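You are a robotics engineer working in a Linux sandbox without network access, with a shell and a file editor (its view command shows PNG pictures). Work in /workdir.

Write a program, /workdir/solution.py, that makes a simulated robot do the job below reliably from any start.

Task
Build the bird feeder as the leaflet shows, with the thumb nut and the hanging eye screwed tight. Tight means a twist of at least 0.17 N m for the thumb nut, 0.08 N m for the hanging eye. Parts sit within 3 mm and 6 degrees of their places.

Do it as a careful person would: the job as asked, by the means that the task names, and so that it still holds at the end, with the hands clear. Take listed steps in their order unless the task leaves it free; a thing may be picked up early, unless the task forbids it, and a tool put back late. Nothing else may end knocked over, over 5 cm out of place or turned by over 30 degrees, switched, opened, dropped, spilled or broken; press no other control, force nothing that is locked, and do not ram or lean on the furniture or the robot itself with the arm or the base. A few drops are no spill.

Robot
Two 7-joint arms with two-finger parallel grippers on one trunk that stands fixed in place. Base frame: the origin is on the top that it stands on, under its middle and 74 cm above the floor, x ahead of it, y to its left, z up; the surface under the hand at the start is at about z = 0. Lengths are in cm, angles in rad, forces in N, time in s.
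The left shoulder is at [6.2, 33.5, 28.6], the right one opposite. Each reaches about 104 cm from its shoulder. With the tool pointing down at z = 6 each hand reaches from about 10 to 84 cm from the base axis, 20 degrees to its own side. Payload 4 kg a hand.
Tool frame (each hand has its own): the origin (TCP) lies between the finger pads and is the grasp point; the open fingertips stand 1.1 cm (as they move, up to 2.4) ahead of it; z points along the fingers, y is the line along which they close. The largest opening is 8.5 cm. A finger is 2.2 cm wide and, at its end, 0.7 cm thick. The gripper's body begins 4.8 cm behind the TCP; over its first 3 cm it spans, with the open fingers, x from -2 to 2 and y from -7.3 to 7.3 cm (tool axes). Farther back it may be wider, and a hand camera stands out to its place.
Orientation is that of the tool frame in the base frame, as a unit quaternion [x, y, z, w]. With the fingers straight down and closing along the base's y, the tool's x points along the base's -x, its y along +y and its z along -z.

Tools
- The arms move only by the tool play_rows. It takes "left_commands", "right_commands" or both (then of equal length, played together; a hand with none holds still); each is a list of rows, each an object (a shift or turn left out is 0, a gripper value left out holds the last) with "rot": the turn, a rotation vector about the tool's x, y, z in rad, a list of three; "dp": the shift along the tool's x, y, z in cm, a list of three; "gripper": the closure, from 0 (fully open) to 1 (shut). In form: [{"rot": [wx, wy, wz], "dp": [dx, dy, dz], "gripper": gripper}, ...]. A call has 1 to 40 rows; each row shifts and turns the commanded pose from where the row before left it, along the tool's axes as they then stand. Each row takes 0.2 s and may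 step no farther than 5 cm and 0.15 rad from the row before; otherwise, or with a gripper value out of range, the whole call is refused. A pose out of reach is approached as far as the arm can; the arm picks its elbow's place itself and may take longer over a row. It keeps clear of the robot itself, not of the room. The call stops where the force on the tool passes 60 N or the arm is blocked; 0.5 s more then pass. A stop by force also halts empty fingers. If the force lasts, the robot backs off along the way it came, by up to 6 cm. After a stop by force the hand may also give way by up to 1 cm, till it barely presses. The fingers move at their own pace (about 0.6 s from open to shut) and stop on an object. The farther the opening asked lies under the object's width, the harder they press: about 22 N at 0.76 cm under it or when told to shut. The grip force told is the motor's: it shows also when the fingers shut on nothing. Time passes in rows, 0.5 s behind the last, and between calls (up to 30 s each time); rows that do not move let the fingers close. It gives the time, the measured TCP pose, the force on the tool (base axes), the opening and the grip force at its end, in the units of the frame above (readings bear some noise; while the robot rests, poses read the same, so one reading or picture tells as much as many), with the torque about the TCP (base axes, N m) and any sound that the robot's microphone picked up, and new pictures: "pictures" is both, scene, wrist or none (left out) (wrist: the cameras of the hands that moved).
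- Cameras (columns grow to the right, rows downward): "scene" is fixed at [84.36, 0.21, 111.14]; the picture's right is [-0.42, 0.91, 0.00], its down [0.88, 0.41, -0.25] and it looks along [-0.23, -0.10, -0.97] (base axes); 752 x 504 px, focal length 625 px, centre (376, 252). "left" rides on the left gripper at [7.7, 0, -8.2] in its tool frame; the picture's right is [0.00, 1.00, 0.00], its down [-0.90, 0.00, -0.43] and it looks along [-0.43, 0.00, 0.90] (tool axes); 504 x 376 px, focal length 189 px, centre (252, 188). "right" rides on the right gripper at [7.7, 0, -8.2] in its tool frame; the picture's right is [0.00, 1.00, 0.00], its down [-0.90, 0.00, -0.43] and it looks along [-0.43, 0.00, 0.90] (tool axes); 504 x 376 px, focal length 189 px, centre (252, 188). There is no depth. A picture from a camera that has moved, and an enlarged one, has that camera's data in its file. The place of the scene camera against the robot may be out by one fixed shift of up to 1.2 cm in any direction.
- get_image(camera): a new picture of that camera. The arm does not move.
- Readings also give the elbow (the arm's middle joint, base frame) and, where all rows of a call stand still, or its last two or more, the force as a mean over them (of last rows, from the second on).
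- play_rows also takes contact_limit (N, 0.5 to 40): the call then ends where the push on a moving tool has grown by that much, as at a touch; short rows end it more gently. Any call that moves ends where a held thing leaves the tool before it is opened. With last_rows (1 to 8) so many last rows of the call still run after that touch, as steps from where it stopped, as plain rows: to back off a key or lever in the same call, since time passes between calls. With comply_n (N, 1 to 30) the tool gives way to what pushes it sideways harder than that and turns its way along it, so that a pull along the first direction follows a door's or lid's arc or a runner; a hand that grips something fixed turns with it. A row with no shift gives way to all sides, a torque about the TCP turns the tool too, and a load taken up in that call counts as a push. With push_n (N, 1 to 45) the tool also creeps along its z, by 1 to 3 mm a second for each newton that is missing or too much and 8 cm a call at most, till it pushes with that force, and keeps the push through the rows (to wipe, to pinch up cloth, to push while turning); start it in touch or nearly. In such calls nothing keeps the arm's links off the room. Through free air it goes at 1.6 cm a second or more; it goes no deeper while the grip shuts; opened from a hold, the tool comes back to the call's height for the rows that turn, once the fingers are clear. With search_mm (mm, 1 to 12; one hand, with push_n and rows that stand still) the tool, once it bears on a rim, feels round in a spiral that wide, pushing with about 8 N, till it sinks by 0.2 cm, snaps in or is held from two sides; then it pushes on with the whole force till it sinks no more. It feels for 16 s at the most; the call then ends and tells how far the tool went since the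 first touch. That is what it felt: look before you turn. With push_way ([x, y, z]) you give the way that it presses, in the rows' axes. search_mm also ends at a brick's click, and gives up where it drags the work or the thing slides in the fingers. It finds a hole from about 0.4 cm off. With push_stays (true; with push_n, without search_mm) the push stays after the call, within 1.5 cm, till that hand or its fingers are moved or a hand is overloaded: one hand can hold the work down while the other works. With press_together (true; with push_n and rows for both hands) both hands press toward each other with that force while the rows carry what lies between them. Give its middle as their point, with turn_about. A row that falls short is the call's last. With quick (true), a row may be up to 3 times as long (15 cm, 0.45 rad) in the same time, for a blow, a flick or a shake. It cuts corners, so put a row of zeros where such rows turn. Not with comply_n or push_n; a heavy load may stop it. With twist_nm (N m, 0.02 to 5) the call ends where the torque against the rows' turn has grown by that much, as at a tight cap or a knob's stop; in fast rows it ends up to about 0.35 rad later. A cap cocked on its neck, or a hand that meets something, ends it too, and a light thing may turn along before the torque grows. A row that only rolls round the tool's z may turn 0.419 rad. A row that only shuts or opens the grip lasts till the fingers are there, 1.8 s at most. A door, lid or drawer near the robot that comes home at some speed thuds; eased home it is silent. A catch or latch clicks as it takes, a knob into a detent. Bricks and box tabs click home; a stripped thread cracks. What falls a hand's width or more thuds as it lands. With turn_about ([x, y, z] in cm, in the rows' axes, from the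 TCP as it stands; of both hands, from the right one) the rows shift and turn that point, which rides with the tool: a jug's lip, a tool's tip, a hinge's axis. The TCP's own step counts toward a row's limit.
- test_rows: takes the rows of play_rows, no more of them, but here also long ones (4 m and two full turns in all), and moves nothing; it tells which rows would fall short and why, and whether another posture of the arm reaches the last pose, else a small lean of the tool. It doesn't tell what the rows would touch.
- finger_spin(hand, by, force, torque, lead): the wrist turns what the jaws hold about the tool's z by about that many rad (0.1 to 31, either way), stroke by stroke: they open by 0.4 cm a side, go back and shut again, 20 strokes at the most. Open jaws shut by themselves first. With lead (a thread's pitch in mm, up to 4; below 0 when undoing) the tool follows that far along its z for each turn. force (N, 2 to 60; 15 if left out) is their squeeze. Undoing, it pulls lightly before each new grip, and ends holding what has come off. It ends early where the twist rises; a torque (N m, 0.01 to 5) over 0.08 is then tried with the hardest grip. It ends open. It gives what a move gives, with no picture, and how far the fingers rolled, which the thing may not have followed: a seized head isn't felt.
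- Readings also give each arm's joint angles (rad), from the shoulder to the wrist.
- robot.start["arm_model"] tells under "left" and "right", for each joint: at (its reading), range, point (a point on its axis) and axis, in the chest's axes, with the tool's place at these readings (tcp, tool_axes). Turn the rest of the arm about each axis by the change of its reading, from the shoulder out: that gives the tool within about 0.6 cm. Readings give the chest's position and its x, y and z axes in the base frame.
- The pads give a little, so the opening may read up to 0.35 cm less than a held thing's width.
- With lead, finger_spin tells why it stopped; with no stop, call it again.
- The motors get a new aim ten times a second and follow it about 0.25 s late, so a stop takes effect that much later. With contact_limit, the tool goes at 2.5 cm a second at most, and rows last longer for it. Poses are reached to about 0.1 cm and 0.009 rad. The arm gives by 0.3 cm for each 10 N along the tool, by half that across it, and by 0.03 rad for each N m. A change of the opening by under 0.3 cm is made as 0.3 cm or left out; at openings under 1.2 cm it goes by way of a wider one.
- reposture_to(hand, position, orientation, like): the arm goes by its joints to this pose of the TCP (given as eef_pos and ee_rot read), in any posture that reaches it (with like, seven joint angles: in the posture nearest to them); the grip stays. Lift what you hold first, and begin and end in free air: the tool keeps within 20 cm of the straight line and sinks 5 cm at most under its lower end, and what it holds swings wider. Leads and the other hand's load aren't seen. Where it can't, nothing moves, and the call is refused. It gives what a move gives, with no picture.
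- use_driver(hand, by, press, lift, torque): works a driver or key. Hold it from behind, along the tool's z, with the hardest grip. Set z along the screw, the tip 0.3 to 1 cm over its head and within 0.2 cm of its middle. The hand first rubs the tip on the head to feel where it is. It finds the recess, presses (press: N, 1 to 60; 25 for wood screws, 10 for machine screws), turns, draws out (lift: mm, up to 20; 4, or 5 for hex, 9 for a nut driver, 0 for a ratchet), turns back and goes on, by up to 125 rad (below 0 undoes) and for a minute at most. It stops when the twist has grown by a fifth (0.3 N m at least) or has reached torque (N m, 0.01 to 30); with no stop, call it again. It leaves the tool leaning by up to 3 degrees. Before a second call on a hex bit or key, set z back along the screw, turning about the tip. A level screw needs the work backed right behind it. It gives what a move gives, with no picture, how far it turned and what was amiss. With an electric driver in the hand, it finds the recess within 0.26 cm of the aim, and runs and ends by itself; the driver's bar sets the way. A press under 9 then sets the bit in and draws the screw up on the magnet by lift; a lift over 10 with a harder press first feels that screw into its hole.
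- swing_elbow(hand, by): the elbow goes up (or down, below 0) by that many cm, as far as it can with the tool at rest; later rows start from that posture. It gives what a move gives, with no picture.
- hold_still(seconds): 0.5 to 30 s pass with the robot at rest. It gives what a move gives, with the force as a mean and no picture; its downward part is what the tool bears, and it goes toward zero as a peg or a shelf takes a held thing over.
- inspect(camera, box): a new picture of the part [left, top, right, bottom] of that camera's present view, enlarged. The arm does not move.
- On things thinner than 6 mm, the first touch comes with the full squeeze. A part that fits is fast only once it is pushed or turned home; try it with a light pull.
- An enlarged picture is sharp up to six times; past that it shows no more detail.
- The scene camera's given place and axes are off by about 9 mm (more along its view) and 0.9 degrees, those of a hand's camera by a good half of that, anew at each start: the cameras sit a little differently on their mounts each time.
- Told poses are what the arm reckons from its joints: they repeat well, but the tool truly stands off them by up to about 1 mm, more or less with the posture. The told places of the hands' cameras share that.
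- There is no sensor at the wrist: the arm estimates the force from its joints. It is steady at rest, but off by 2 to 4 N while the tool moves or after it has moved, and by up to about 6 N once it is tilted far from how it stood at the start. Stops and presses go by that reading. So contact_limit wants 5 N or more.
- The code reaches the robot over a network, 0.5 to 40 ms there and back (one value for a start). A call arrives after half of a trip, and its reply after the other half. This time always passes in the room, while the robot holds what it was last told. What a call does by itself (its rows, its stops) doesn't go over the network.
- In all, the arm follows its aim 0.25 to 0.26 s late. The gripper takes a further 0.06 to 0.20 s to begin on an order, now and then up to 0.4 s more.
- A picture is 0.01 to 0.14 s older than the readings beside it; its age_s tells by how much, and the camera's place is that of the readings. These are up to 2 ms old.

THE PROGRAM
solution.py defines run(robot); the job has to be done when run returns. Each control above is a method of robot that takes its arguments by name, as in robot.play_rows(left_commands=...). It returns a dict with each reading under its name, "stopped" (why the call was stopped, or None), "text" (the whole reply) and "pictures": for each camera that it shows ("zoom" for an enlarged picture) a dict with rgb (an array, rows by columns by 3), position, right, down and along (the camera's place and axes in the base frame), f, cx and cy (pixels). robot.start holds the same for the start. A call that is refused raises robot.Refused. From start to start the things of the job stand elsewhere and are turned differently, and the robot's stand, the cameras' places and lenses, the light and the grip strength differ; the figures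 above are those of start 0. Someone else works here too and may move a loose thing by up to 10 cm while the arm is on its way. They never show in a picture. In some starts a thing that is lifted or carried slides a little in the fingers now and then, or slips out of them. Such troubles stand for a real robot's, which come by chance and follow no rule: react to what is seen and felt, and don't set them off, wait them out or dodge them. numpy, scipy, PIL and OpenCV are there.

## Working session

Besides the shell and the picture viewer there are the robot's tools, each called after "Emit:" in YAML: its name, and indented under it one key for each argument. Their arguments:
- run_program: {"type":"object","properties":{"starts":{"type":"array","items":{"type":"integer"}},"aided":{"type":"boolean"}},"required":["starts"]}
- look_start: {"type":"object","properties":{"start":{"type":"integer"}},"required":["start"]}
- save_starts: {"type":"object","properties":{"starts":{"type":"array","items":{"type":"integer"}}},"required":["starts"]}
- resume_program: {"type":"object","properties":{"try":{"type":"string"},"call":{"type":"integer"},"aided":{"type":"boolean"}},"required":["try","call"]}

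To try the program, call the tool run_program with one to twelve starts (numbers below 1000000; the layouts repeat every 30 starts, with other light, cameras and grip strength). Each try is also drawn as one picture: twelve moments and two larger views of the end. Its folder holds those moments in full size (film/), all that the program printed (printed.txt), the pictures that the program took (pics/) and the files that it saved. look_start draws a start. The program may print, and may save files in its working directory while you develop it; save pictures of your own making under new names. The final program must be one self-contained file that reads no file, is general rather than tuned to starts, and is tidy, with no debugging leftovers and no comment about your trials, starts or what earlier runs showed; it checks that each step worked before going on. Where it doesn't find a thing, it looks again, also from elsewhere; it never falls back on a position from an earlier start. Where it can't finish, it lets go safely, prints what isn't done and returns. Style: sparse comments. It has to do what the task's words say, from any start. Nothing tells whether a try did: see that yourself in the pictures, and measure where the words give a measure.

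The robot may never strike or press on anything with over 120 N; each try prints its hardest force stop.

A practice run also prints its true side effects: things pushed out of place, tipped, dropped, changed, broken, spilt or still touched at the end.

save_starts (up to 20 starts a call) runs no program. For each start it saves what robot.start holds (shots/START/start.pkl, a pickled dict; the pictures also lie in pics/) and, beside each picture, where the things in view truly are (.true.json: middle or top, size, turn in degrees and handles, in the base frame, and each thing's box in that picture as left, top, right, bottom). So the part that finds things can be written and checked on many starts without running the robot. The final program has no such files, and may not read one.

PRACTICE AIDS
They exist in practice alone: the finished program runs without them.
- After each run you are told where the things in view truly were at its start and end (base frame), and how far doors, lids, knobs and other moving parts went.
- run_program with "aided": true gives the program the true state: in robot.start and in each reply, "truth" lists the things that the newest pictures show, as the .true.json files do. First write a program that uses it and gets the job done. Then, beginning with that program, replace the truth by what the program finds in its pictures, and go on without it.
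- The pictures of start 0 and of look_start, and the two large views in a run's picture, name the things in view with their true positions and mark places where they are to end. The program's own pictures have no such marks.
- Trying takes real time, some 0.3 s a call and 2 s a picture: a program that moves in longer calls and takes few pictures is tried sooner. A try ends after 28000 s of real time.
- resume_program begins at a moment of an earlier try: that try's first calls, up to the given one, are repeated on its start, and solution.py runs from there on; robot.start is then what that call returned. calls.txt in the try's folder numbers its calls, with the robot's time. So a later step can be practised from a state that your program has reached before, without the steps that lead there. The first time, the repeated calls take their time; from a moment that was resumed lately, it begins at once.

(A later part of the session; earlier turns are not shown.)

```bash
cd /workdir/dev; cat a_base.py b_kin.py c_solid.py d_parts.py
```

```text
"""Builds the bird feeder of the leaflet. Lengths are in cm, angles in rad unless named otherwise."""
import contextlib
import functools
import itertools
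import math
from dataclasses import dataclass, field, replace

import cv2
import numpy as np
from scipy.optimize import least_squares
from scipy.spatial.transform import Rotation

PI = math.pi
DEG = PI / 180
UP = np.array([0.0, 0.0, 1.0])
HANDS = ("left", "right")


class Failed(Exception):
    """A step did not work out."""


def vec(*values):
    return np.array(values, float)


def norm(v):
    return float(np.linalg.norm(v))


def unit(v):
    v = np.asarray(v, float)
    return v / np.maximum(np.linalg.norm(v, axis=-1, keepdims=True), 1e-12)


def wrap(angle, period=2 * PI):
    return (angle + period / 2) % period - period / 2


def turn(rotvec):
    return Rotation.from_rotvec(rotvec).as_matrix()


def rotvec_of(matrix):
    return Rotation.from_matrix(matrix).as_rotvec()


def about(axis, angles):
    """Rotation matrices about one unit axis."""
    x, y, z = axis
    k = np.array([[0, -z, y], [z, 0, -x], [-y, x, 0]], float)
    angles = np.asarray(angles, float)[..., None, None]
    return np.eye(3) + np.sin(angles) * k + (1 - np.cos(angles)) * (k @ k)


def rot_x(angle):
    return about((1, 0, 0), angle)


def rot_y(angle):
    return about((0, 1, 0), angle)


def rot_z(angle):
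    return about((0, 0, 1), angle)


def heading(angle):
    return vec(math.cos(angle), math.sin(angle), 0)


def bearing(v):
    return math.atan2(v[1], v[0])


def tool_axes(yaw, lean=0.0):
    """Fingers down, the camera on the side of yaw; a lean above 0 lays the hand over towards its camera."""
    return rot_z(yaw) @ rot_y(lean) @ np.diag([1.0, -1.0, -1.0])


class Pose:
    def __init__(self, p=(0, 0, 0), R=None):
        self.p = np.array(p, float)
        self.R = np.eye(3) if R is None else np.array(R, float)

    def __matmul__(self, other):
        if isinstance(other, Pose):
            return Pose(self.p + self.R @ other.p, self.R @ other.R)
        return np.asarray(other, float) @ self.R.T + self.p

    def inverse(self):
        return Pose(-self.R.T @ self.p, self.R.T)

    def local(self, points):
        return (np.asarray(points, float) - self.p) @ self.R

    def shifted(self, by):
        return Pose(self.p + by, self.R)

    def turned(self, rotvec, centre):
        R = turn(rotvec)
        return Pose(centre + R @ (self.p - centre), R @ self.R)

    def apart(self, other, lever=15):
        """The distance to another pose, with a turn counted at a lever's end."""
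        return math.hypot(norm(other.p - self.p), lever * np.linalg.norm(other.R - self.R) / math.sqrt(2))

    def steps_to(self, goal, step, swing):
        w = rotvec_of(self.R.T @ goal.R)
        n = max(1, math.ceil(max(norm(goal.p - self.p) / step, norm(w) / swing)))
        return [Pose(self.p + (goal.p - self.p) * k / n, self.R @ turn(w * k / n)) for k in range(1, n + 1)]

    @property
    def yaw(self):
        return bearing(self.R[:, 0])

    @property
    def tilt(self):
        return math.acos(np.clip(self.R[2, 2], -1, 1))


# ---------------------------------------------------------------- arm kinematics

class Chain:
    """Forward and inverse kinematics of one arm."""

    def __init__(self, model, chest):
        self.axes = unit(model["axis"])
        self.points = np.array(model["point"]) + chest
        self.tool = Pose(np.array(model["tcp"]) + chest, Rotation.from_matrix(np.array(model["tool_axes"]).T).as_matrix())
        self.at = np.array(model["at"])
        self.low, self.high = np.array(model["range"]).T
        points, axes, tcp, R = (a[0] for a in self.forward(np.zeros((1, 7))))
        self.signs = np.sign(axes[np.arange(7), [2, 1, 2, 1, 2, 1, 2]])
        self.upright = R[:]
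        self.shoulder = vec(*points[0, :2], points[1, 2])
        self.upper, self.fore, self.wrist = np.diff([points[1, 2], points[3, 2], points[5, 2], tcp[2]])

    def forward(self, q):
        R, t = np.tile(np.eye(3), (len(q), 1, 1)), np.zeros((len(q), 3))
        points, axes = [], []
        for j in range(7):
            points.append(R @ self.points[j] + t)
            axes.append(R @ self.axes[j])
            R = R @ about(self.axes[j], q[:, j] - self.at[j])
            t = points[-1] - R @ self.points[j]
        return np.stack(points, 1), np.stack(axes, 1), R @ self.tool.p + t, R @ self.tool.R

    def settle(self, q, pose, rounds=3):
        """The least change of the joints that brings the tool to a pose, and what is left of the way."""
        for k in range(rounds + 1):
            points, axes, tcp, R = self.forward(q)
            error = np.hstack([(pose.p - tcp) / 100, Rotation.from_matrix(pose.R @ R.transpose(0, 2, 1)).as_rotvec()])
            if k == rounds:
                return q, np.linalg.norm(error, axis=1)
            J = np.concatenate([np.cross(axes, (tcp[:, None] - points) / 100), axes], 2)
            move = np.linalg.solve(J.transpose(0, 2, 1) @ J + 1e-4 * np.eye(6), error[..., None])
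            q = q + (J @ move)[..., 0]

    def room(self, q):
        return np.minimum(q - self.low, self.high - q).min(-1)

    def postures(self, pose, swivels=(0, 0.35, -0.35, 0.7, -0.7, 1.05, -1.05)):
        """Joint angles that reach a pose with the elbow up, and how far the elbow is swung in each."""
        line = pose.p - self.wrist * pose.R[:, 2] - self.shoulder
        span = norm(line)
        if not 26 < span < self.upper + self.fore - 0.6:
            return np.zeros((0, 7)), np.zeros(0)
        line = line / span
        along = (span ** 2 + self.upper ** 2 - self.fore ** 2) / (2 * span)
        swivels = np.array(swivels, float)
        elbow = along * line + math.sqrt(self.upper ** 2 - along ** 2) * about(line, swivels) @ unit(UP - line * line[2])
        t = np.zeros((len(swivels), 7))
        R = np.tile(np.eye(3), (len(swivels), 1, 1))
        for j, way in ((0, elbow), (2, span * line - elbow), (4, np.tile(pose.R[:, 2], (len(swivels), 1)))):
            d = np.einsum("nji,nj->ni", R, unit(way))
            t[:, j], t[:, j + 1] = np.arctan2(d[:, 1], d[:, 0]), np.arccos(np.clip(d[:, 2], -1, 1))
            R = R @ rot_z(t[:, j]) @ rot_y(t[:, j + 1])
        rest = R.transpose(0, 2, 1) @ pose.R @ self.upright.T
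        t[:, 6] = np.arctan2(rest[:, 1, 0], rest[:, 0, 0])
        found = []
        for flips in itertools.product((False, True), repeat=3):
            other = t.copy()
            for j in np.flatnonzero(flips) * 2:
                other[:, [j, j + 2]] += PI
                other[:, j + 1] *= -1
            found.append(wrap(other * self.signs))
        q, swivels = np.vstack(found), np.tile(swivels, 8)
        keep = self.room(q) > 0.05
        if not keep.any():
            return np.zeros((0, 7)), np.zeros(0)
        q, left = self.settle(q[keep], pose)
        good = (left < 0.003) & (self.room(q) > 0.12)
        return q[good], swivels[keep][good]

    def follow(self, q, poses):
        """The joints along a way of the tool from each posture, and which postures stay within reach."""
        track, good = [], np.ones(len(q), bool)
        for pose in poses:
            after, left = self.settle(q, pose, 2)
            good &= (left < 0.004) & (self.room(after) > 0.08) & (np.abs(after - q).max(1) < 0.6)
            q = after
            track.append(q)
        return np.stack(track, 1), good


# ---------------------------------------------------------------- solids

def polygon_distance(corners, points):
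    sides = np.roll(corners, -1, 0) - corners
    dx, dy = points[:, :1] - corners[:, 0], points[:, 1:] - corners[:, 1]
    t = np.clip((dx * sides[:, 0] + dy * sides[:, 1]) / (sides ** 2).sum(1), 0, 1)
    distance = np.sqrt(((dx - t * sides[:, 0]) ** 2 + (dy - t * sides[:, 1]) ** 2).min(1))
    crosses = ((dy >= 0) != (dy >= sides[:, 1])) & ((sides[:, 0] * dy > sides[:, 1] * dx) == (sides[:, 1] > 0))
    return np.where(crosses.sum(1) % 2 == 1, -distance, distance)


def spaced(a, b, spacing):
    n = max(1, round(norm(b - a) / spacing))
    return a + (np.arange(n)[:, None] + 0.5) / n * (b - a)


def outward_normals(corners):
    sides = unit(np.roll(corners, -1, 0) - corners)
    return np.column_stack([sides[:, 1], -sides[:, 0]])


def quads(grid):
    """The four-sided faces of a grid of points that closes on itself along its first axis."""
    after = np.roll(grid, -1, 0)
    return np.stack([grid[:, :-1], grid[:, 1:], after[:, 1:], after[:, :-1]], 2).reshape(-1, 4, 3)


class Lathe:
    """A solid of revolution about its frame's z, from an anticlockwise profile of (r, z)."""

    def __init__(self, profile, frame=None, painted=True):
        self.profile, self.painted = np.array(profile, float), painted
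        self.frame = frame or Pose()
        self.normals = outward_normals(self.profile)
        r, z = self.profile.T
        self.filled = np.column_stack([np.where(r > 0, r, -r.max()), z])
        self.centre = self.frame @ vec(0, 0, (z.min() + z.max()) / 2)
        self.radius = math.hypot(r.max(), np.ptp(z) / 2)

    def distance(self, points):
        p = self.frame.local(points)
        return polygon_distance(self.filled, np.column_stack([np.hypot(p[:, 0], p[:, 1]), p[:, 2]]))

    def skin(self, spacing):
        points = []
        for a, b in zip(self.profile, np.roll(self.profile, -1, 0)):
            for r, z in np.linspace(a, b, math.ceil(norm(b - a) / spacing), endpoint=False):
                angles = np.linspace(0, 2 * PI, max(1, math.ceil(2 * PI * r / spacing)), endpoint=False)
                points.append(np.column_stack([r * np.cos(angles), r * np.sin(angles), 0 * angles + z]))
        return self.frame @ np.vstack(points)

    def facets(self):
        angles = np.linspace(0, 2 * PI, 13 if self.profile[:, 0].max() < 1.5 else 25)
        r, z = self.profile.T[:, :, None]
        return quads(self.frame @ np.stack([r * np.cos(angles), r * np.sin(angles), z + 0 * angles], -1))

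    def edges(self, eye, spacing):
        """Points on creases and outlines as seen from eye, their directions, and the way out of the solid."""
        eye = self.frame.local(eye)
        points, ways, outs = [np.zeros((0, 3))], [np.zeros((0, 3))], [np.zeros((0, 3))]
        for k, (r, z) in enumerate(self.profile):
            before, after = self.normals[k - 1], self.normals[k]
            if r > 0:
                angles = np.linspace(0, 2 * PI, max(12, round(2 * PI * r / spacing)), endpoint=False)
                c, s = np.cos(angles), np.sin(angles)
                facing = np.outer(eye[0] * c + eye[1] * s - r, [before[0], after[0]]) + (eye[2] - z) * vec(before[1], after[1]) > 0
                convex = before[0] * after[1] > before[1] * after[0]
                rim = (facing[:, 0] != facing[:, 1]) & convex
                keep = rim | (facing.all(1) & (before @ after < 0.8))
                points.append(np.column_stack([r * c, r * s, 0 * c + z])[keep])
                ways.append(np.column_stack([-s, c, 0 * c])[keep])
                outs.append((np.column_stack([c, s, 0 * c + 1]) * (before + after)[[0, 0, 1]])[keep])
            r2, z2 = self.profile[(k + 1) % len(self.profile)]
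            if after[0] > 0.05:
                cosine = (r - after[1] * (eye[2] - z) / after[0]) / max(math.hypot(eye[0], eye[1]), 1e-6)
                for side in (-1, 1) if abs(cosine) < 1 else ():
                    out = heading(bearing(eye) + side * math.acos(cosine))
                    a, b = r * out + z * UP, r2 * out + z2 * UP
                    points.append(spaced(a, b, spacing))
                    ways.append(np.tile(unit(b - a), (len(points[-1]), 1)))
                    outs.append(np.tile(after[0] * out + after[1] * UP, (len(points[-1]), 1)))
        return self.frame @ np.vstack(points), np.vstack(ways) @ self.frame.R.T, np.vstack(outs) @ self.frame.R.T


class Prism:
    """An anticlockwise polygon of (x, y) drawn out along its frame's z."""
    painted = True

    def __init__(self, corners, z0, z1, frame=None):
        self.corners, self.z0, self.z1 = np.array(corners, float), z0, z1
        self.frame = frame or Pose()
        low, high = vec(*self.corners.min(0), z0), vec(*self.corners.max(0), z1)
        self.centre, self.radius = self.frame @ ((low + high) / 2), norm(high - low) / 2

    def distance(self, points):
        p = self.frame.local(points)
        d = np.column_stack([polygon_distance(self.corners, p[:, :2]), np.maximum(self.z0 - p[:, 2], p[:, 2] - self.z1)])
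        return np.minimum(d.max(1), 0) + np.linalg.norm(np.maximum(d, 0), axis=1)

    def skin(self, spacing):
        rim = np.vstack([np.linspace(a, b, math.ceil(norm(b - a) / spacing), endpoint=False)
                         for a, b in zip(self.corners, np.roll(self.corners, -1, 0))])
        levels = np.linspace(self.z0, self.z1, math.ceil((self.z1 - self.z0) / spacing) + 1)
        return self.frame @ np.vstack([np.column_stack([rim, np.full(len(rim), z)]) for z in levels])

    def facets(self):
        ends = self.frame @ np.array([[(*corner, z) for z in (self.z0, self.z1)] for corner in self.corners])
        return np.vstack([quads(ends)] + [ends[[0, k, k + 1, k + 2]].transpose(1, 0, 2) for k in range(1, len(ends) - 2)])

    def edges(self, eye, spacing):
        eye = self.frame.local(eye)
        facing = ((eye[:2] - self.corners) * outward_normals(self.corners)).sum(1) > 0
        lines = []
        for k, (a, b) in enumerate(zip(self.corners, np.roll(self.corners, -1, 0))):
            lines.append((vec(*a, self.z0), vec(*b, self.z0), facing[k], eye[2] < self.z0))
            lines.append((vec(*a, self.z1), vec(*b, self.z1), facing[k], eye[2] > self.z1))
            lines.append((vec(*a, self.z0), vec(*a, self.z1), facing[k], facing[k - 1]))
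        points, ways, outs = [np.zeros((0, 3))], [np.zeros((0, 3))], [np.zeros((0, 3))]
        for a, b, one, other in lines:
            if one or other:
                points.append(spaced(a, b, spacing))
                ways.append(np.tile(unit(b - a), (len(points[-1]), 1)))
                outs.append(points[-1] - self.frame.local(self.centre))
        return self.frame @ np.vstack(points), np.vstack(ways) @ self.frame.R.T, np.vstack(outs) @ self.frame.R.T


def box(x0, x1, y0, y1, z0, z1, frame=None):
    return Prism([(x0, y0), (x1, y0), (x1, y1), (x0, y1)], z0, z1, frame)


def cylinder(r, z0, z1, frame=None, bore=0.0):
    return Lathe([(bore, z0), (r, z0), (r, z1), (bore, z1)], frame)


def torus(r, wire, frame):
    return Lathe([(r + wire * math.cos(a), wire * math.sin(a)) for a in np.arange(12) * PI / 6], frame)


def distance_to(solids, points, within):
    """Signed distance of points from a group of solids; exact where it is under within."""
    distance = np.full(len(points), float(within))
    for solid in solids:
        near = np.flatnonzero(((points - solid.centre) ** 2).sum(1) < (solid.radius + max(within, 0)) ** 2)
        if len(near):
            distance[near] = np.minimum(distance[near], solid.distance(points[near]))
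    return distance


ALONG_X = Pose(R=[[0, 0, 1], [1, 0, 0], [0, 1, 0]])


def fingertip(gap):
    """How far the fingertips stand ahead of the TCP."""
    return math.sqrt(5.7 ** 2 - (gap / 2 - 0.52) ** 2) - 3.26


def hand_solids(gap):
    """The pads and the rest of the hand, in the tool frame."""
    h, t = gap / 2, fingertip(gap)
    pads, rest = [], []
    for frame in (Pose(), Pose(R=rot_z(PI))):
        link = frame @ ALONG_X
        pads.append(box(-1.1, 1.1, h, h + 0.7, t - 3.75, t, frame))
        rest += [box(-0.8, 0.8, h + 0.7, h + 1.4, t - 3.8, t - 0.45, frame),
                 Prism([(h + 0.1, t - 3.8), (h + 0.1, t - 5), (5.6, -9.4), (7.1, -9.4), (7.1, -7), (h + 3.7, t - 4.3),
                        (h + 1.4, t - 3.8)], -1.4, 1.4, link),
                 Prism([(0.5, -9), (2, -9), (h + 1.2, t - 5), (h + 0.1, t - 4.6)], -2, 2, link)]
    rest += [Prism([(-1.6, -5.1), (-4.4, -8.6), (-4.2, -10.3), (4.2, -10.3), (4.4, -8.6), (1.6, -5.1)], -1.6, 1.6, ALONG_X),
             cylinder(3.9, -22, -10.1),
             box(-5.8, -3.2, -1.8, 1.8, -13.2, -9.0),
             box(-1.3, 1.3, -1.3, 1.3, -2.7, -0.1, Pose((7.7, 0, -8.2), rot_y(-25.5 * DEG))),
             box(3.5, 7.8, -0.7, 0.7, -13.6, -10.2),
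             box(3.5, 8.6, -4.6, 4.6, -18, -14)]
    return pads, rest


# ---------------------------------------------------------------- the things

FLOOR, BOSS_TOP, ROD_TOP, SOCKET_RADIUS, SOCKET_TOP = 0.8, 1.43, 22.5, 6.2, 2.1
SOCKETS = [Pose(SOCKET_RADIUS * heading(a) + FLOOR * UP, rot_z(a + PI / 2)) for a in PI / 4 + np.arange(4) * PI / 2]


def socket_walls(frame, height):
    walls = []
    for side in (frame, frame @ Pose(R=rot_z(PI))):
        walls += [box(0.75, 1.04, -0.64, 0.64, 0, height, side), box(-0.75, 0.75, 0.35, 0.64, 0, height, side)]
    return walls


SOLIDS = {
    "base": [Lathe([(0, 0), (7.99, 0), (7.99, 1.65), (7.55, 1.65), (7.55, FLOOR), (2.5, FLOOR), (2.39, BOSS_TOP), (0, BOSS_TOP)]),
             Lathe([(0, BOSS_TOP), (0.3, BOSS_TOP), (0.3, ROD_TOP - 0.15), (0.2, ROD_TOP), (0, ROD_TOP)], painted=False)]
    + [wall for socket in SOCKETS for wall in socket_walls(socket, SOCKET_TOP - FLOOR)],
    "perch": [Lathe([(0, -2.5), (0.5, -2.5), (0.6, -2.4), (0.6, 2.4), (0.5, 2.5), (0, 2.5)], Pose((0, 0, 4.0)) @ ALONG_X),
              box(-0.69, 0.69, -0.29, 0.29, 0, 3.5)],
    "cone": [Lathe([(0.37, 0), (2.05, 0), (2.05, 0.3), (0.9, 1.5), (0.9, 2.78), (0.37, 2.78)])],
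    "ring": [Lathe([(2.55, 0), (2.95, 0), (2.95, 3.18), (2.55, 3.18), (2.55, 2.5), (2.19, 2.5), (2.19, 0.7), (2.55, 0.7)])],
    "tube": [cylinder(2.5, 0, 5.47, bore=2.18)],
    "roof": [Lathe([(0.37, 0.72), (5.5, 0.72), (5.5, 0.92), (1.18, 2.65), (1.18, 4.58), (0.37, 4.58)])],
    "nut": [Lathe([(0.33, 0), (0.8, 0), (0.8, 0.5), (1.26, 0.5), (1.26, 1.5), (0.33, 1.5)])],
    "eye": [Lathe([(0.415, 0), (0.95, 0), (1, 0.05), (1, 1.39), (0.9, 1.5), (0, 1.5), (0, 0.7), (0.33, 0.7), (0.33, 0.085)]),
            torus(1.07, 0.28, Pose((0, 0, 2.57), rot_x(PI / 2)))],
    "holder": [box(-3, 3, -9.5, 9.5, 0, 1.2)]
    + [wall for y in (-7.5, -2.5, 2.5, 7.5) for wall in socket_walls(Pose((0, y, 1.2)), 1.0)],
    "leaflet": [Prism([(-9.7, 0), (9.7, 0), (9.7, 26.5), (3.5, 26.5)], -21, 21, ALONG_X)],
    "trunk": [cylinder(5.5, 0, 11), cylinder(4.5, 0, 150, Pose((-7.5, 0, 0))), box(-70, -7.5, -1, 1, 0, 150)],
}
SKINS = {kind: np.vstack([s.skin(0.8) for s in solids]) for kind, solids in SOLIDS.items() if kind not in ("leaflet", "trunk")}
FACETS = {kind: np.vstack([s.facets() for s in solids]) for kind, solids in SOLIDS.items()}
PAINTED = {kind: np.vstack([s.facets() for s in solids if s.painted]) for kind, solids in SOLIDS.items()}
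COUNTS = {"base": 1, "leaflet": 1, "holder": 1, "roof": 1, "ring": 2, "perch": 4, "cone": 1, "nut": 1, "tube": 2, "eye": 1}
FIXTURES = ("base", "leaflet", "holder")
# Where to look on things that others can rest on, and at what heights.
ON_TOP = {"holder": [(0, y) for y in (-7.5, -2.5, 2.5, 7.5)], "base": list(itertools.product((-4, 4), repeat=2))}
LEDGES = {"holder": (1.2, 2.2), "base": (FLOOR,)}
# The tilts about its x, in degrees, at which a thing can rest.
RESTS = {"base": (0,), "holder": (0,), "perch": (0, 86), "cone": (0, 115, 180), "ring": (0, 90), "tube": (0, 90),
         "roof": (0, 140, 180), "nut": (0, 90, 180), "eye": (0, 108)}
# Colours against the table's: hue and its reach in degrees, and the least depth of colour.
TINTS = {"green": (205, 32, 0.08), "yellow": (-77, 12, 0.25), "wood": (-54, 11, 0.08), "orange": (-32, 14, 0.2),
         "blue": (139, 20, 0.035), "steel": (115, 30, 0.03)}
TINT_OF = {"base": "green", "ring": "green", "cone": "yellow", "nut": "yellow", "perch": "wood", "holder": "wood",
           "roof": "orange", "tube": "blue", "eye": "steel"}
ROUND = ("cone", "ring", "tube", "roof", "nut")
SCREWED = ("nut", "eye")
DISH = SOLIDS["base"][0].skin(2.0)
BOUNDS = {kind: (solids[0].centre, max(norm(s.centre - solids[0].centre) + s.radius for s in solids))
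          for kind, solids in SOLIDS.items()}


@dataclass(eq=False)
class Thing:
    kind: str
    pose: Pose
    doubt: float = 0.0
    fitted: bool = False

    @property
    def centre(self):
        return self.pose @ BOUNDS[self.kind][0]

    @property
    def level(self):
        return abs(self.pose.R[2, 2]) > 0.995

    def distance(self, points, within):
        distance = np.full(len(points), float(within))
        near = np.flatnonzero(((points - self.centre) ** 2).sum(1) < (BOUNDS[self.kind][1] + max(within, 0)) ** 2)
        if len(near):
            distance[near] = distance_to(SOLIDS[self.kind], self.pose.local(points[near]), within)
        return distance


@dataclass(eq=False)
class Seat:
    """Where a part belongs, in the base's frame, and how deep it goes in there."""
    kind: str
    pose: Pose
    depth: float


STEPS = [[Seat("perch", socket, SOCKET_TOP - FLOOR) for socket in SOCKETS]] + [
    [Seat(kind, Pose(z * UP), depth)] for kind, z, depth in (
        ("cone", 1.5, 0.0), ("ring", FLOOR, 0.5), ("tube", 3.3, 0.7), ("ring", 8.1, 0.7), ("tube", 10.6, 0.7),
        ("roof", 15.32, 0.7), ("nut", 19.92, 2.58), ("eye", 21.82, 0.68))]
```

```bash
cd /workdir/dev; cat e_move.py
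```

```text
# ---------------------------------------------------------------- moving

OPEN = 8.5
HIGH = 40.0
ROW_STEP, ROW_SWING = 4.5, 0.14


class Blocked(Failed):
    """The arm did not get where it was sent."""


@dataclass
class Leg:
    """A straight piece of a way: where it ends, the opening, the room to keep and what may be touched."""
    pose: Pose
    gap: float = OPEN
    room: float = 1.5
    load: np.ndarray = None
    spare: tuple = ()
    table: float = 0.4


class Arm:
    def __init__(self, rig, name):
        self.rig, self.name = rig, name
        self.chain = Chain(rig.state["arm_model"][name], np.array(rig.state["chest position"]))
        self.side = 1 if name == "left" else -1
        self.aim = self.pose
        self.held, self.hold, self.grip, self.setbacks = None, None, None, 0
        self.camera = HandCamera(self)
        self.skins = {}

    @property
    def other(self):
        return self.rig.arms["right" if self.name == "left" else "left"]

    def reading(self, key):
        return self.rig.state[f"{self.name}_{key}"]

    @property
    def pose(self):
        return Pose(self.reading("eef_pos"), Rotation.from_quat(self.reading("ee_rot")).as_matrix())

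    @property
    def q(self):
        return np.array([self.reading("joint angles")])

    @property
    def gap(self):
        return self.reading("finger_gap")

    @property
    def load(self):
        return None if self.held is None else self.hold @ SKINS[self.held.kind]

    def skin(self, gap):
        key = round(min(gap, OPEN) * 5)
        if key not in self.skins:
            pads, rest = hand_solids(key / 5)
            self.skins[key] = np.vstack([s.skin(0.6) for s in pads] + [s.skin(1.0 if s.radius < 5 else 1.5) for s in rest])
        return self.skins[key]

    def balls(self, q):
        """Centres and radii of balls that cover the links, from the elbow to the wrist first."""
        points, _, tcp, R = self.chain.forward(q)
        shoulder, elbow, wrist, flange = (points[:, j] for j in (1, 3, 5, 6))
        centres = [elbow + t * (wrist - elbow) for t in np.linspace(0, 1, 7)] + [(wrist + flange) / 2]
        centres += [shoulder + t * (elbow - shoulder) for t in np.linspace(0.3, 0.85, 5)]
        centres += [flange, tcp - 7 * R[:, :, 2], tcp]
        return np.stack(centres, 1), vec(8, 6, 5, 5, 5, 7, 8, 6, 6, 6, 6, 6, 7, 9.5, 10, 5)

    def obstacles(self, whole):
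        """Balls to keep out of: round the column and the shoulder, or round the whole arm."""
        balls = [(vec(*self.chain.shoulder[:2], z), 5.7) for z in np.arange(0, 24, 2.5)]
        balls += [(self.chain.shoulder, 10.0), (self.chain.shoulder + 6 * UP, 9.0)]
        if whole:
            centres, radii = self.balls(self.q)
            balls += zip(centres[0], radii + 2)
        return balls

    def screen(self, whole):
        """Balls behind which the arm hides things."""
        return [(centre, 0.7 * radius + 1.2) for centre, radius in self.obstacles(whole)]

    def tool_clear(self, poses, leg):
        """Whether the hand and its load keep their room at these poses."""
        skin = self.skin(leg.gap)
        hand = np.vstack([pose @ skin for pose in poses])
        if hand[:, 2].min() < leg.table:
            return False
        points = hand if leg.load is None else np.vstack([hand] + [pose @ leg.load for pose in poses])
        low, high = points.min(0), points.max(0)
        for thing in self.rig.things:
            room = leg.room + thing.doubt
            if thing is self.held or thing in leg.spare:
                continue
            if norm(thing.centre - np.clip(thing.centre, low, high)) < BOUNDS[thing.kind][1] + room:
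                if thing.distance(points, room + 0.01).min() < room:
                    return False
        for centre, room in self.other.obstacles(not self.rig.planning) + self.obstacles(False):
            if norm(centre - np.clip(centre, low, high)) < room and np.linalg.norm(points - centre, axis=1).min() < room:
                return False
        return True

    def links_clear(self, track):
        """For each track of joint angles, whether the links stay clear."""
        centres, radii = self.balls(track.reshape(-1, 7))
        centres, radii = centres[:, :13], radii[:13]
        points, room = centres.reshape(-1, 3), np.tile(radii, len(centres))
        good = points[:, 2] > room + 3
        for thing in self.rig.things:
            good &= thing.distance(points, 14) > room + 1.5 + thing.doubt
        others, sizes = map(np.array, zip(*self.other.obstacles(not self.rig.planning)))
        good &= (np.linalg.norm(points[:, None] - others, axis=2) - sizes).min(1) > room
        return good.reshape(len(track), -1).all(1) & (centres[:, 0, 2] > 36).reshape(len(track), -1).all(1)

    def way_clear(self, start, legs):
        for leg in legs:
            if not self.tool_clear(start.steps_to(leg.pose, max(1.0, 1.5 * leg.room), 0.15), leg):
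                return False
            start = leg.pose
        return True

    def can_follow(self, q, start, legs):
        """The postures among q from which the arm can go the way, and the joints on it."""
        poses = []
        for leg in legs:
            poses += start.steps_to(leg.pose, ROW_STEP, ROW_SWING)
            start = leg.pose
        track, good = self.chain.follow(q, poses)
        if good.any():
            good[good] = self.links_clear(track[good])
        return good, track

    def postures_for(self, legs):
        """The postures at the first leg's end from which the other legs can be gone, each with a cost."""
        q, swivels = self.chain.postures(legs[0].pose)
        if not len(q):
            return q, swivels
        good, track = self.can_follow(q, legs[0].pose, legs)
        return q[good], (np.abs(swivels) + self.strain(track))[good]

    def strain(self, track):
        """How near tracks come to a joint's end or to a stretched or twisted wrist."""
        tight = np.maximum(0, 0.35 - np.abs(track[:, :, 5]).min(1)) + np.maximum(0, 0.35 - self.chain.room(track).min(1))
        return 4 * tight + 1.5 * np.maximum(0, np.abs(track[:, :, 4]).max(1) - 1.8)

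    def overhead(self, pose, height):
        """A pose at that height above the given one, drawn in to what the arm reaches."""
        p = vec(*pose.p[:2], max(height, pose.p[2]))
        line = p - self.chain.wrist * pose.R[:, 2] - self.chain.shoulder
        if p[2] - pose.p[2] > 0.1:
            span = norm(line[:2])
            wanted = np.clip(span, 0.9 * max(line[2], 30) - 4, math.sqrt(max(68 ** 2 - line[2] ** 2, 1)))
            p[:2] += line[:2] / span * (wanted - span)
        return Pose(p, pose.R)

    def hub(self, place, yaw):
        """A pose high up, at an easy distance and with the fingers down, on the way to a place."""
        out = 40 * heading(self.side * np.clip(self.side * bearing(place - self.chain.shoulder), -0.8, 2.2))
        return Pose(vec(*self.chain.shoulder[:2], HIGH + 5) + out, tool_axes(yaw))

    def arc(self, a, b, roll):
        """Poses from a to b round the shoulder, with that roll about the vertical."""
        u, v = a.p - self.chain.shoulder, b.p - self.chain.shoulder
        sweep, rest = wrap(bearing(v) - bearing(u)), rotvec_of(a.R.T @ rot_z(-roll) @ b.R)
        for t in np.linspace(0, 1, 2 + int(max(abs(sweep) / 0.35, abs(roll) / 1.5)))[1:]:
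            out = ((1 - t) * norm(u[:2]) + t * norm(v[:2])) * heading(bearing(u) + t * sweep)
            yield Pose(self.chain.shoulder + out + ((1 - t) * u[2] + t * v[2]) * UP, rot_z(t * roll) @ a.R @ turn(t * rest))

    def climbs(self, pose, q):
        """Ways from a pose up to a hub, grown by trial; each with the postures that arrive there."""
        random, tree = np.random.default_rng(0), [([Leg(pose)], q)]
        for attempt in range(150):
            way, q = tree[-1 if attempt % 2 == 0 else random.integers(len(tree))]
            last, spread = way[-1].pose, min(attempt / 12, 1)
            hub = self.hub(last.p, last.yaw + spread * random.uniform(-1.5, 1.5))
            shift, swing, rise = spread * random.uniform(0, 1, 3)
            step = Pose(last.p + 8 * (1 - rise) * UP + 0.4 * shift * (hub.p - last.p) + spread * random.normal(0, 4, 3),
                        last.R @ turn(0.5 * swing * rotvec_of(last.R.T @ hub.R) + spread * random.normal(0, 0.12, 3)))
            if attempt > 60 and attempt % 3 == 0:
                hub = Pose(hub.p, step.R)
            for target in (step, hub):
                leg = Leg(target, self.gap, min(2.0, 0.3 + 0.08 * norm(way[-1].pose.p - pose.p)), self.load)
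                good, track = self.can_follow(q, way[-1].pose, [leg])
                if not good.any() or not self.way_clear(way[-1].pose, [leg]):
                    break
                way, q = way + [leg], track[good, -1]
                if target is hub:
                    yield way, q
                else:
                    tree.append((way, q))

    def crossings(self, up, down):
        """Ways that go up one list of legs, across with any roll, and down the other."""
        a, b = up[-1].pose, down[-1].pose
        back = [replace(leg, pose=before.pose) for leg, before in zip(down[:0:-1], down[-2::-1])]
        for roll in sorted(wrap(b.yaw - a.yaw) + vec(0, -2 * PI, 2 * PI), key=abs):
            if abs(roll) < 7.5:
                yield up[1:] + [Leg(pose, self.gap, 2.5, self.load) for pose in self.arc(a, b, roll)] + back, back

    def try_way(self, way, legs, strain=math.inf):
        """Goes a way if it is free and ends in a posture from which the legs can be gone."""
        good, track = self.can_follow(self.q, self.pose, way)
        if good[0]:
            good, track = self.can_follow(track[:, -1], legs[0].pose, legs)
        if not good[0] or self.strain(track)[0] > strain or not self.way_clear(self.pose, way):
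            return False
        return self.accepts(way + legs[1:]) and self.go([leg.pose for leg in way])

    def travel(self, legs):
        """Goes to the first leg's end, in a posture from which the other legs can be gone."""
        start, goal = self.pose, legs[0].pose
        postures, costs = self.postures_for(legs)
        if not len(postures):
            raise Blocked("no posture reaches the place")
        if norm(goal.p - start.p) < 15 and self.try_way([Leg(goal, self.gap, min(legs[0].room, 0.8), self.load)], legs):
            return
        for height in sorted({max(h, min(start.p[2], goal.p[2])) for h in (13, 22, 31, HIGH)}):
            up, down = ([Leg(pose), Leg(self.overhead(pose, height), self.gap, 0.5, self.load)] for pose in (start, goal))
            if any(self.try_way(way, legs, costs.min() + 0.6) for way, _ in self.crossings(up, down)):
                return
        up, _ = next(self.climbs(start, self.q), (None, None))
        downs = list(itertools.islice(self.climbs(goal, postures[np.argsort(costs)]), 4)) if up else []
        if any(self.try_way(way, legs) for down, _ in downs for way, _ in self.crossings(up, down)):
            return
        for down, above in downs:
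            back = next(self.crossings(up, down))[1]
            for q in above[self.can_follow(above, down[-1].pose, back + legs[1:])[0]][:3]:
                if len(up) > 1:
                    self.go([leg.pose for leg in up[1:]])
                    up = up[-1:]
                if self.change_posture(q, down[-1].pose) and self.try_way(back, legs):
                    return
        raise Blocked("no free way to the place")

    def change_posture(self, q, pose):
        """Goes by the joints, which heeds no loose things: from hub to hub only."""
        try:
            self.rig.call("reposture_to", hand=self.name, position=pose.p.tolist(),
                          orientation=Rotation.from_matrix(pose.R).as_quat().tolist(), like=q.tolist())
        except self.rig.robot.Refused:
            return False
        self.aim = pose
        return norm(self.pose.p - pose.p) < 1

    def rows(self, poses, step=ROW_STEP, swing=ROW_SWING):
        """Rows go on from the commanded pose, which is kept in aim."""
        if self.aim.apart(self.pose, 25) > 0.6:
            self.aim = self.pose
        rows, last = [], self.aim
        for goal in poses:
            if rows and last.apart(goal) < 1e-3:
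                continue
            for pose in last.steps_to(goal, step, swing):
                rows.append({"dp": last.local(pose.p).tolist(), "rot": rotvec_of(last.R.T @ pose.R).tolist()})
                last = pose
        return rows

    def accepts(self, legs):
        """Whether the robot itself sees no trouble on a way."""
        rows = self.rows([leg.pose for leg in legs], 30, 0.6)
        try:
            return "fall short" not in self.rig.robot.test_rows(**{f"{self.name}_commands": rows})["text"]
        except self.rig.robot.Refused:
            return True

    def play(self, rows, **options):
        for k in range(0, len(rows), 40):
            reply = self.rig.call("play_rows", **{f"{self.name}_commands": rows[k:k + 40]}, **options)
            if self.held and self.gap < min(0.25, self.grip.width - 0.4):
                self.drop()
            if reply["stopped"]:
                break
        return reply

    def drop(self):
        thing, self.held = self.held, None
        thing.pose, self.aim = self.pose @ self.hold, self.pose
        self.rig.forget(thing)
        raise Failed(f"the {thing.kind} slipped out of the fingers")

    def go(self, poses, step=ROW_STEP, swing=ROW_SWING, strict=True, rest=0, **options):
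        rows, start, goal = self.rows(poses, step, swing), self.aim, poses[-1]
        stopped = self.play(rows + [{}] * rest, **options)["stopped"]
        self.aim = self.pose if stopped else goal
        if stopped and "row's line" in stopped and len(poses) == 1:
            self.aim = min(start.steps_to(goal, 0.02, 0.002), key=self.pose.apart)
        if strict and (stopped or self.pose.apart(goal) > 1.0):
            raise Blocked(f"the {self.name} arm fell short by {self.pose.apart(goal):.1f} cm ({stopped})")
        return not stopped

    def go_exactly(self, goal):
        """In free air, to within the arm's finest step."""
        for _ in range(3):
            self.go([goal], rest=2)
            off, turned = self.pose.p - goal.p, rotvec_of(self.pose.R @ goal.R.T)
            if np.abs(off).max() < 0.075 and norm(turned) < 0.009:
                break
            self.aim = Pose(goal.p + off * (np.abs(off) > 0.05), self.pose.R if norm(turned) >= 0.009 else goal.R)

    def set_gap(self, gap):
        return self.play([{"gripper": float(np.clip(1 - gap / 8.53, 0, 1))}])

    def park(self):
        """Takes the arm off to its side; tells whether it moved."""
        places = [(angle, vec(*self.chain.shoulder[:2], HIGH + 2) + 36 * heading(self.side * angle)) for angle in (1.1, 0.8, 1.4, 0.5)]
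        if any(norm(self.pose.p - place) < 3 for _, place in places):
            return False
        for (angle, place), more in itertools.product(places, (0, 0.8, -0.8)):
            yaw = self.pose.yaw + self.side * angle - bearing(self.pose.p - self.chain.shoulder)
            with contextlib.suppress(Blocked):
                self.travel([Leg(Pose(place, tool_axes(yaw + more)), self.gap, 2.5, self.load)])
                break
        return True


class Rig:
    """The robot and what is known of the table."""

    def __init__(self, robot):
        self.robot, self.state = robot, dict(robot.start)
        self.things = [Thing("trunk", Pose())]
        self.ground, self.riders, self.barred, self.lost = [], [], [], {}
        self.planning, self.active = False, None
        self.arms = {name: Arm(self, name) for name in HANDS}
        self.scene = SceneCamera(self)

    def call(self, control, **arguments):
        reply = getattr(self.robot, control)(**arguments)
        self.state.update(reply)
        return reply

    @contextlib.contextmanager
    def supposing(self, thing=None, pose=None):
        """Plans as if the idle arm were parked, and a thing stood at a pose."""
        planning, real = self.planning, thing and (thing.pose, thing.doubt)
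        self.planning = True
        if thing:
            thing.pose, thing.doubt = pose, 0.0
        try:
            yield
        finally:
            self.planning = planning
            if thing:
                thing.pose, thing.doubt = real

    def of_kind(self, kind):
        return [thing for thing in self.things if thing.kind == kind]

    def workers(self):
        return [arm for arm in self.arms.values() if arm.camera.calibrated]

    def loose(self):
        held = [arm.held for arm in self.arms.values()]
        return [thing for thing in self.things if thing.kind in TINT_OF and not thing.fitted and thing not in held]

    def missing(self):
        kinds = [thing.kind for thing in self.things + self.riders]
        return [kind for kind, count in COUNTS.items() if kinds.count(kind) < count]

    def floors(self, thing):
        """The heights of what a thing there may rest on."""
        under = [other for other in self.things if thing.kind not in FIXTURES and other.distance(thing.centre[None], 7)[0] < 6]
        return [0.0] + [z for other in under for z in LEDGES.get(other.kind, ())]

    def plausible(self, thing):
        """Whether a thing rests on something and runs into nothing."""
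        points, others = thing.pose @ SKINS[thing.kind], [other for other in self.things if other is not thing]
        if any(other.distance(points, 0.1).min() < -0.35 - other.doubt or norm(other.centre - thing.centre) < 1 for other in others):
            return False
        lowest = min(points[:, 2].min(), thing.pose.p[2])
        feet = points[points[:, 2] < points[:, 2].min() + 0.3]
        return abs(lowest) < 0.45 or (lowest > 0 and any(np.median(other.distance(feet, 1)) < 0.35 for other in others))

    def add(self, thing):
        self.things.append(thing)
        if thing.kind != "leaflet":
            self.ground.append(thing.centre[:2])
        if thing.kind == "base" and "base" in self.lost:
            old, self.things = self.lost["base"], self.things + self.riders
            pose = Pose(thing.pose.p, rot_z(old.yaw + wrap(thing.pose.yaw - old.yaw, PI / 2)))
            thing.pose, self.riders = old, []
            self.move(thing, pose, thing.doubt)

    def move(self, thing, pose, doubt=0.0):
        """What is fitted goes with the base."""
        for rider in self.things if thing.kind == "base" else ():
            if rider.fitted:
                rider.pose = pose @ thing.pose.inverse() @ rider.pose
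        thing.pose, thing.doubt = pose, doubt

    def forget(self, thing):
        self.lost[thing.kind] = thing.pose
        if thing.kind == "base":
            self.riders = [other for other in self.things if other.fitted]
        self.things = [other for other in self.things if other is not thing and other not in self.riders]

    @property
    def base(self):
        return self.of_kind("base")[0]
```

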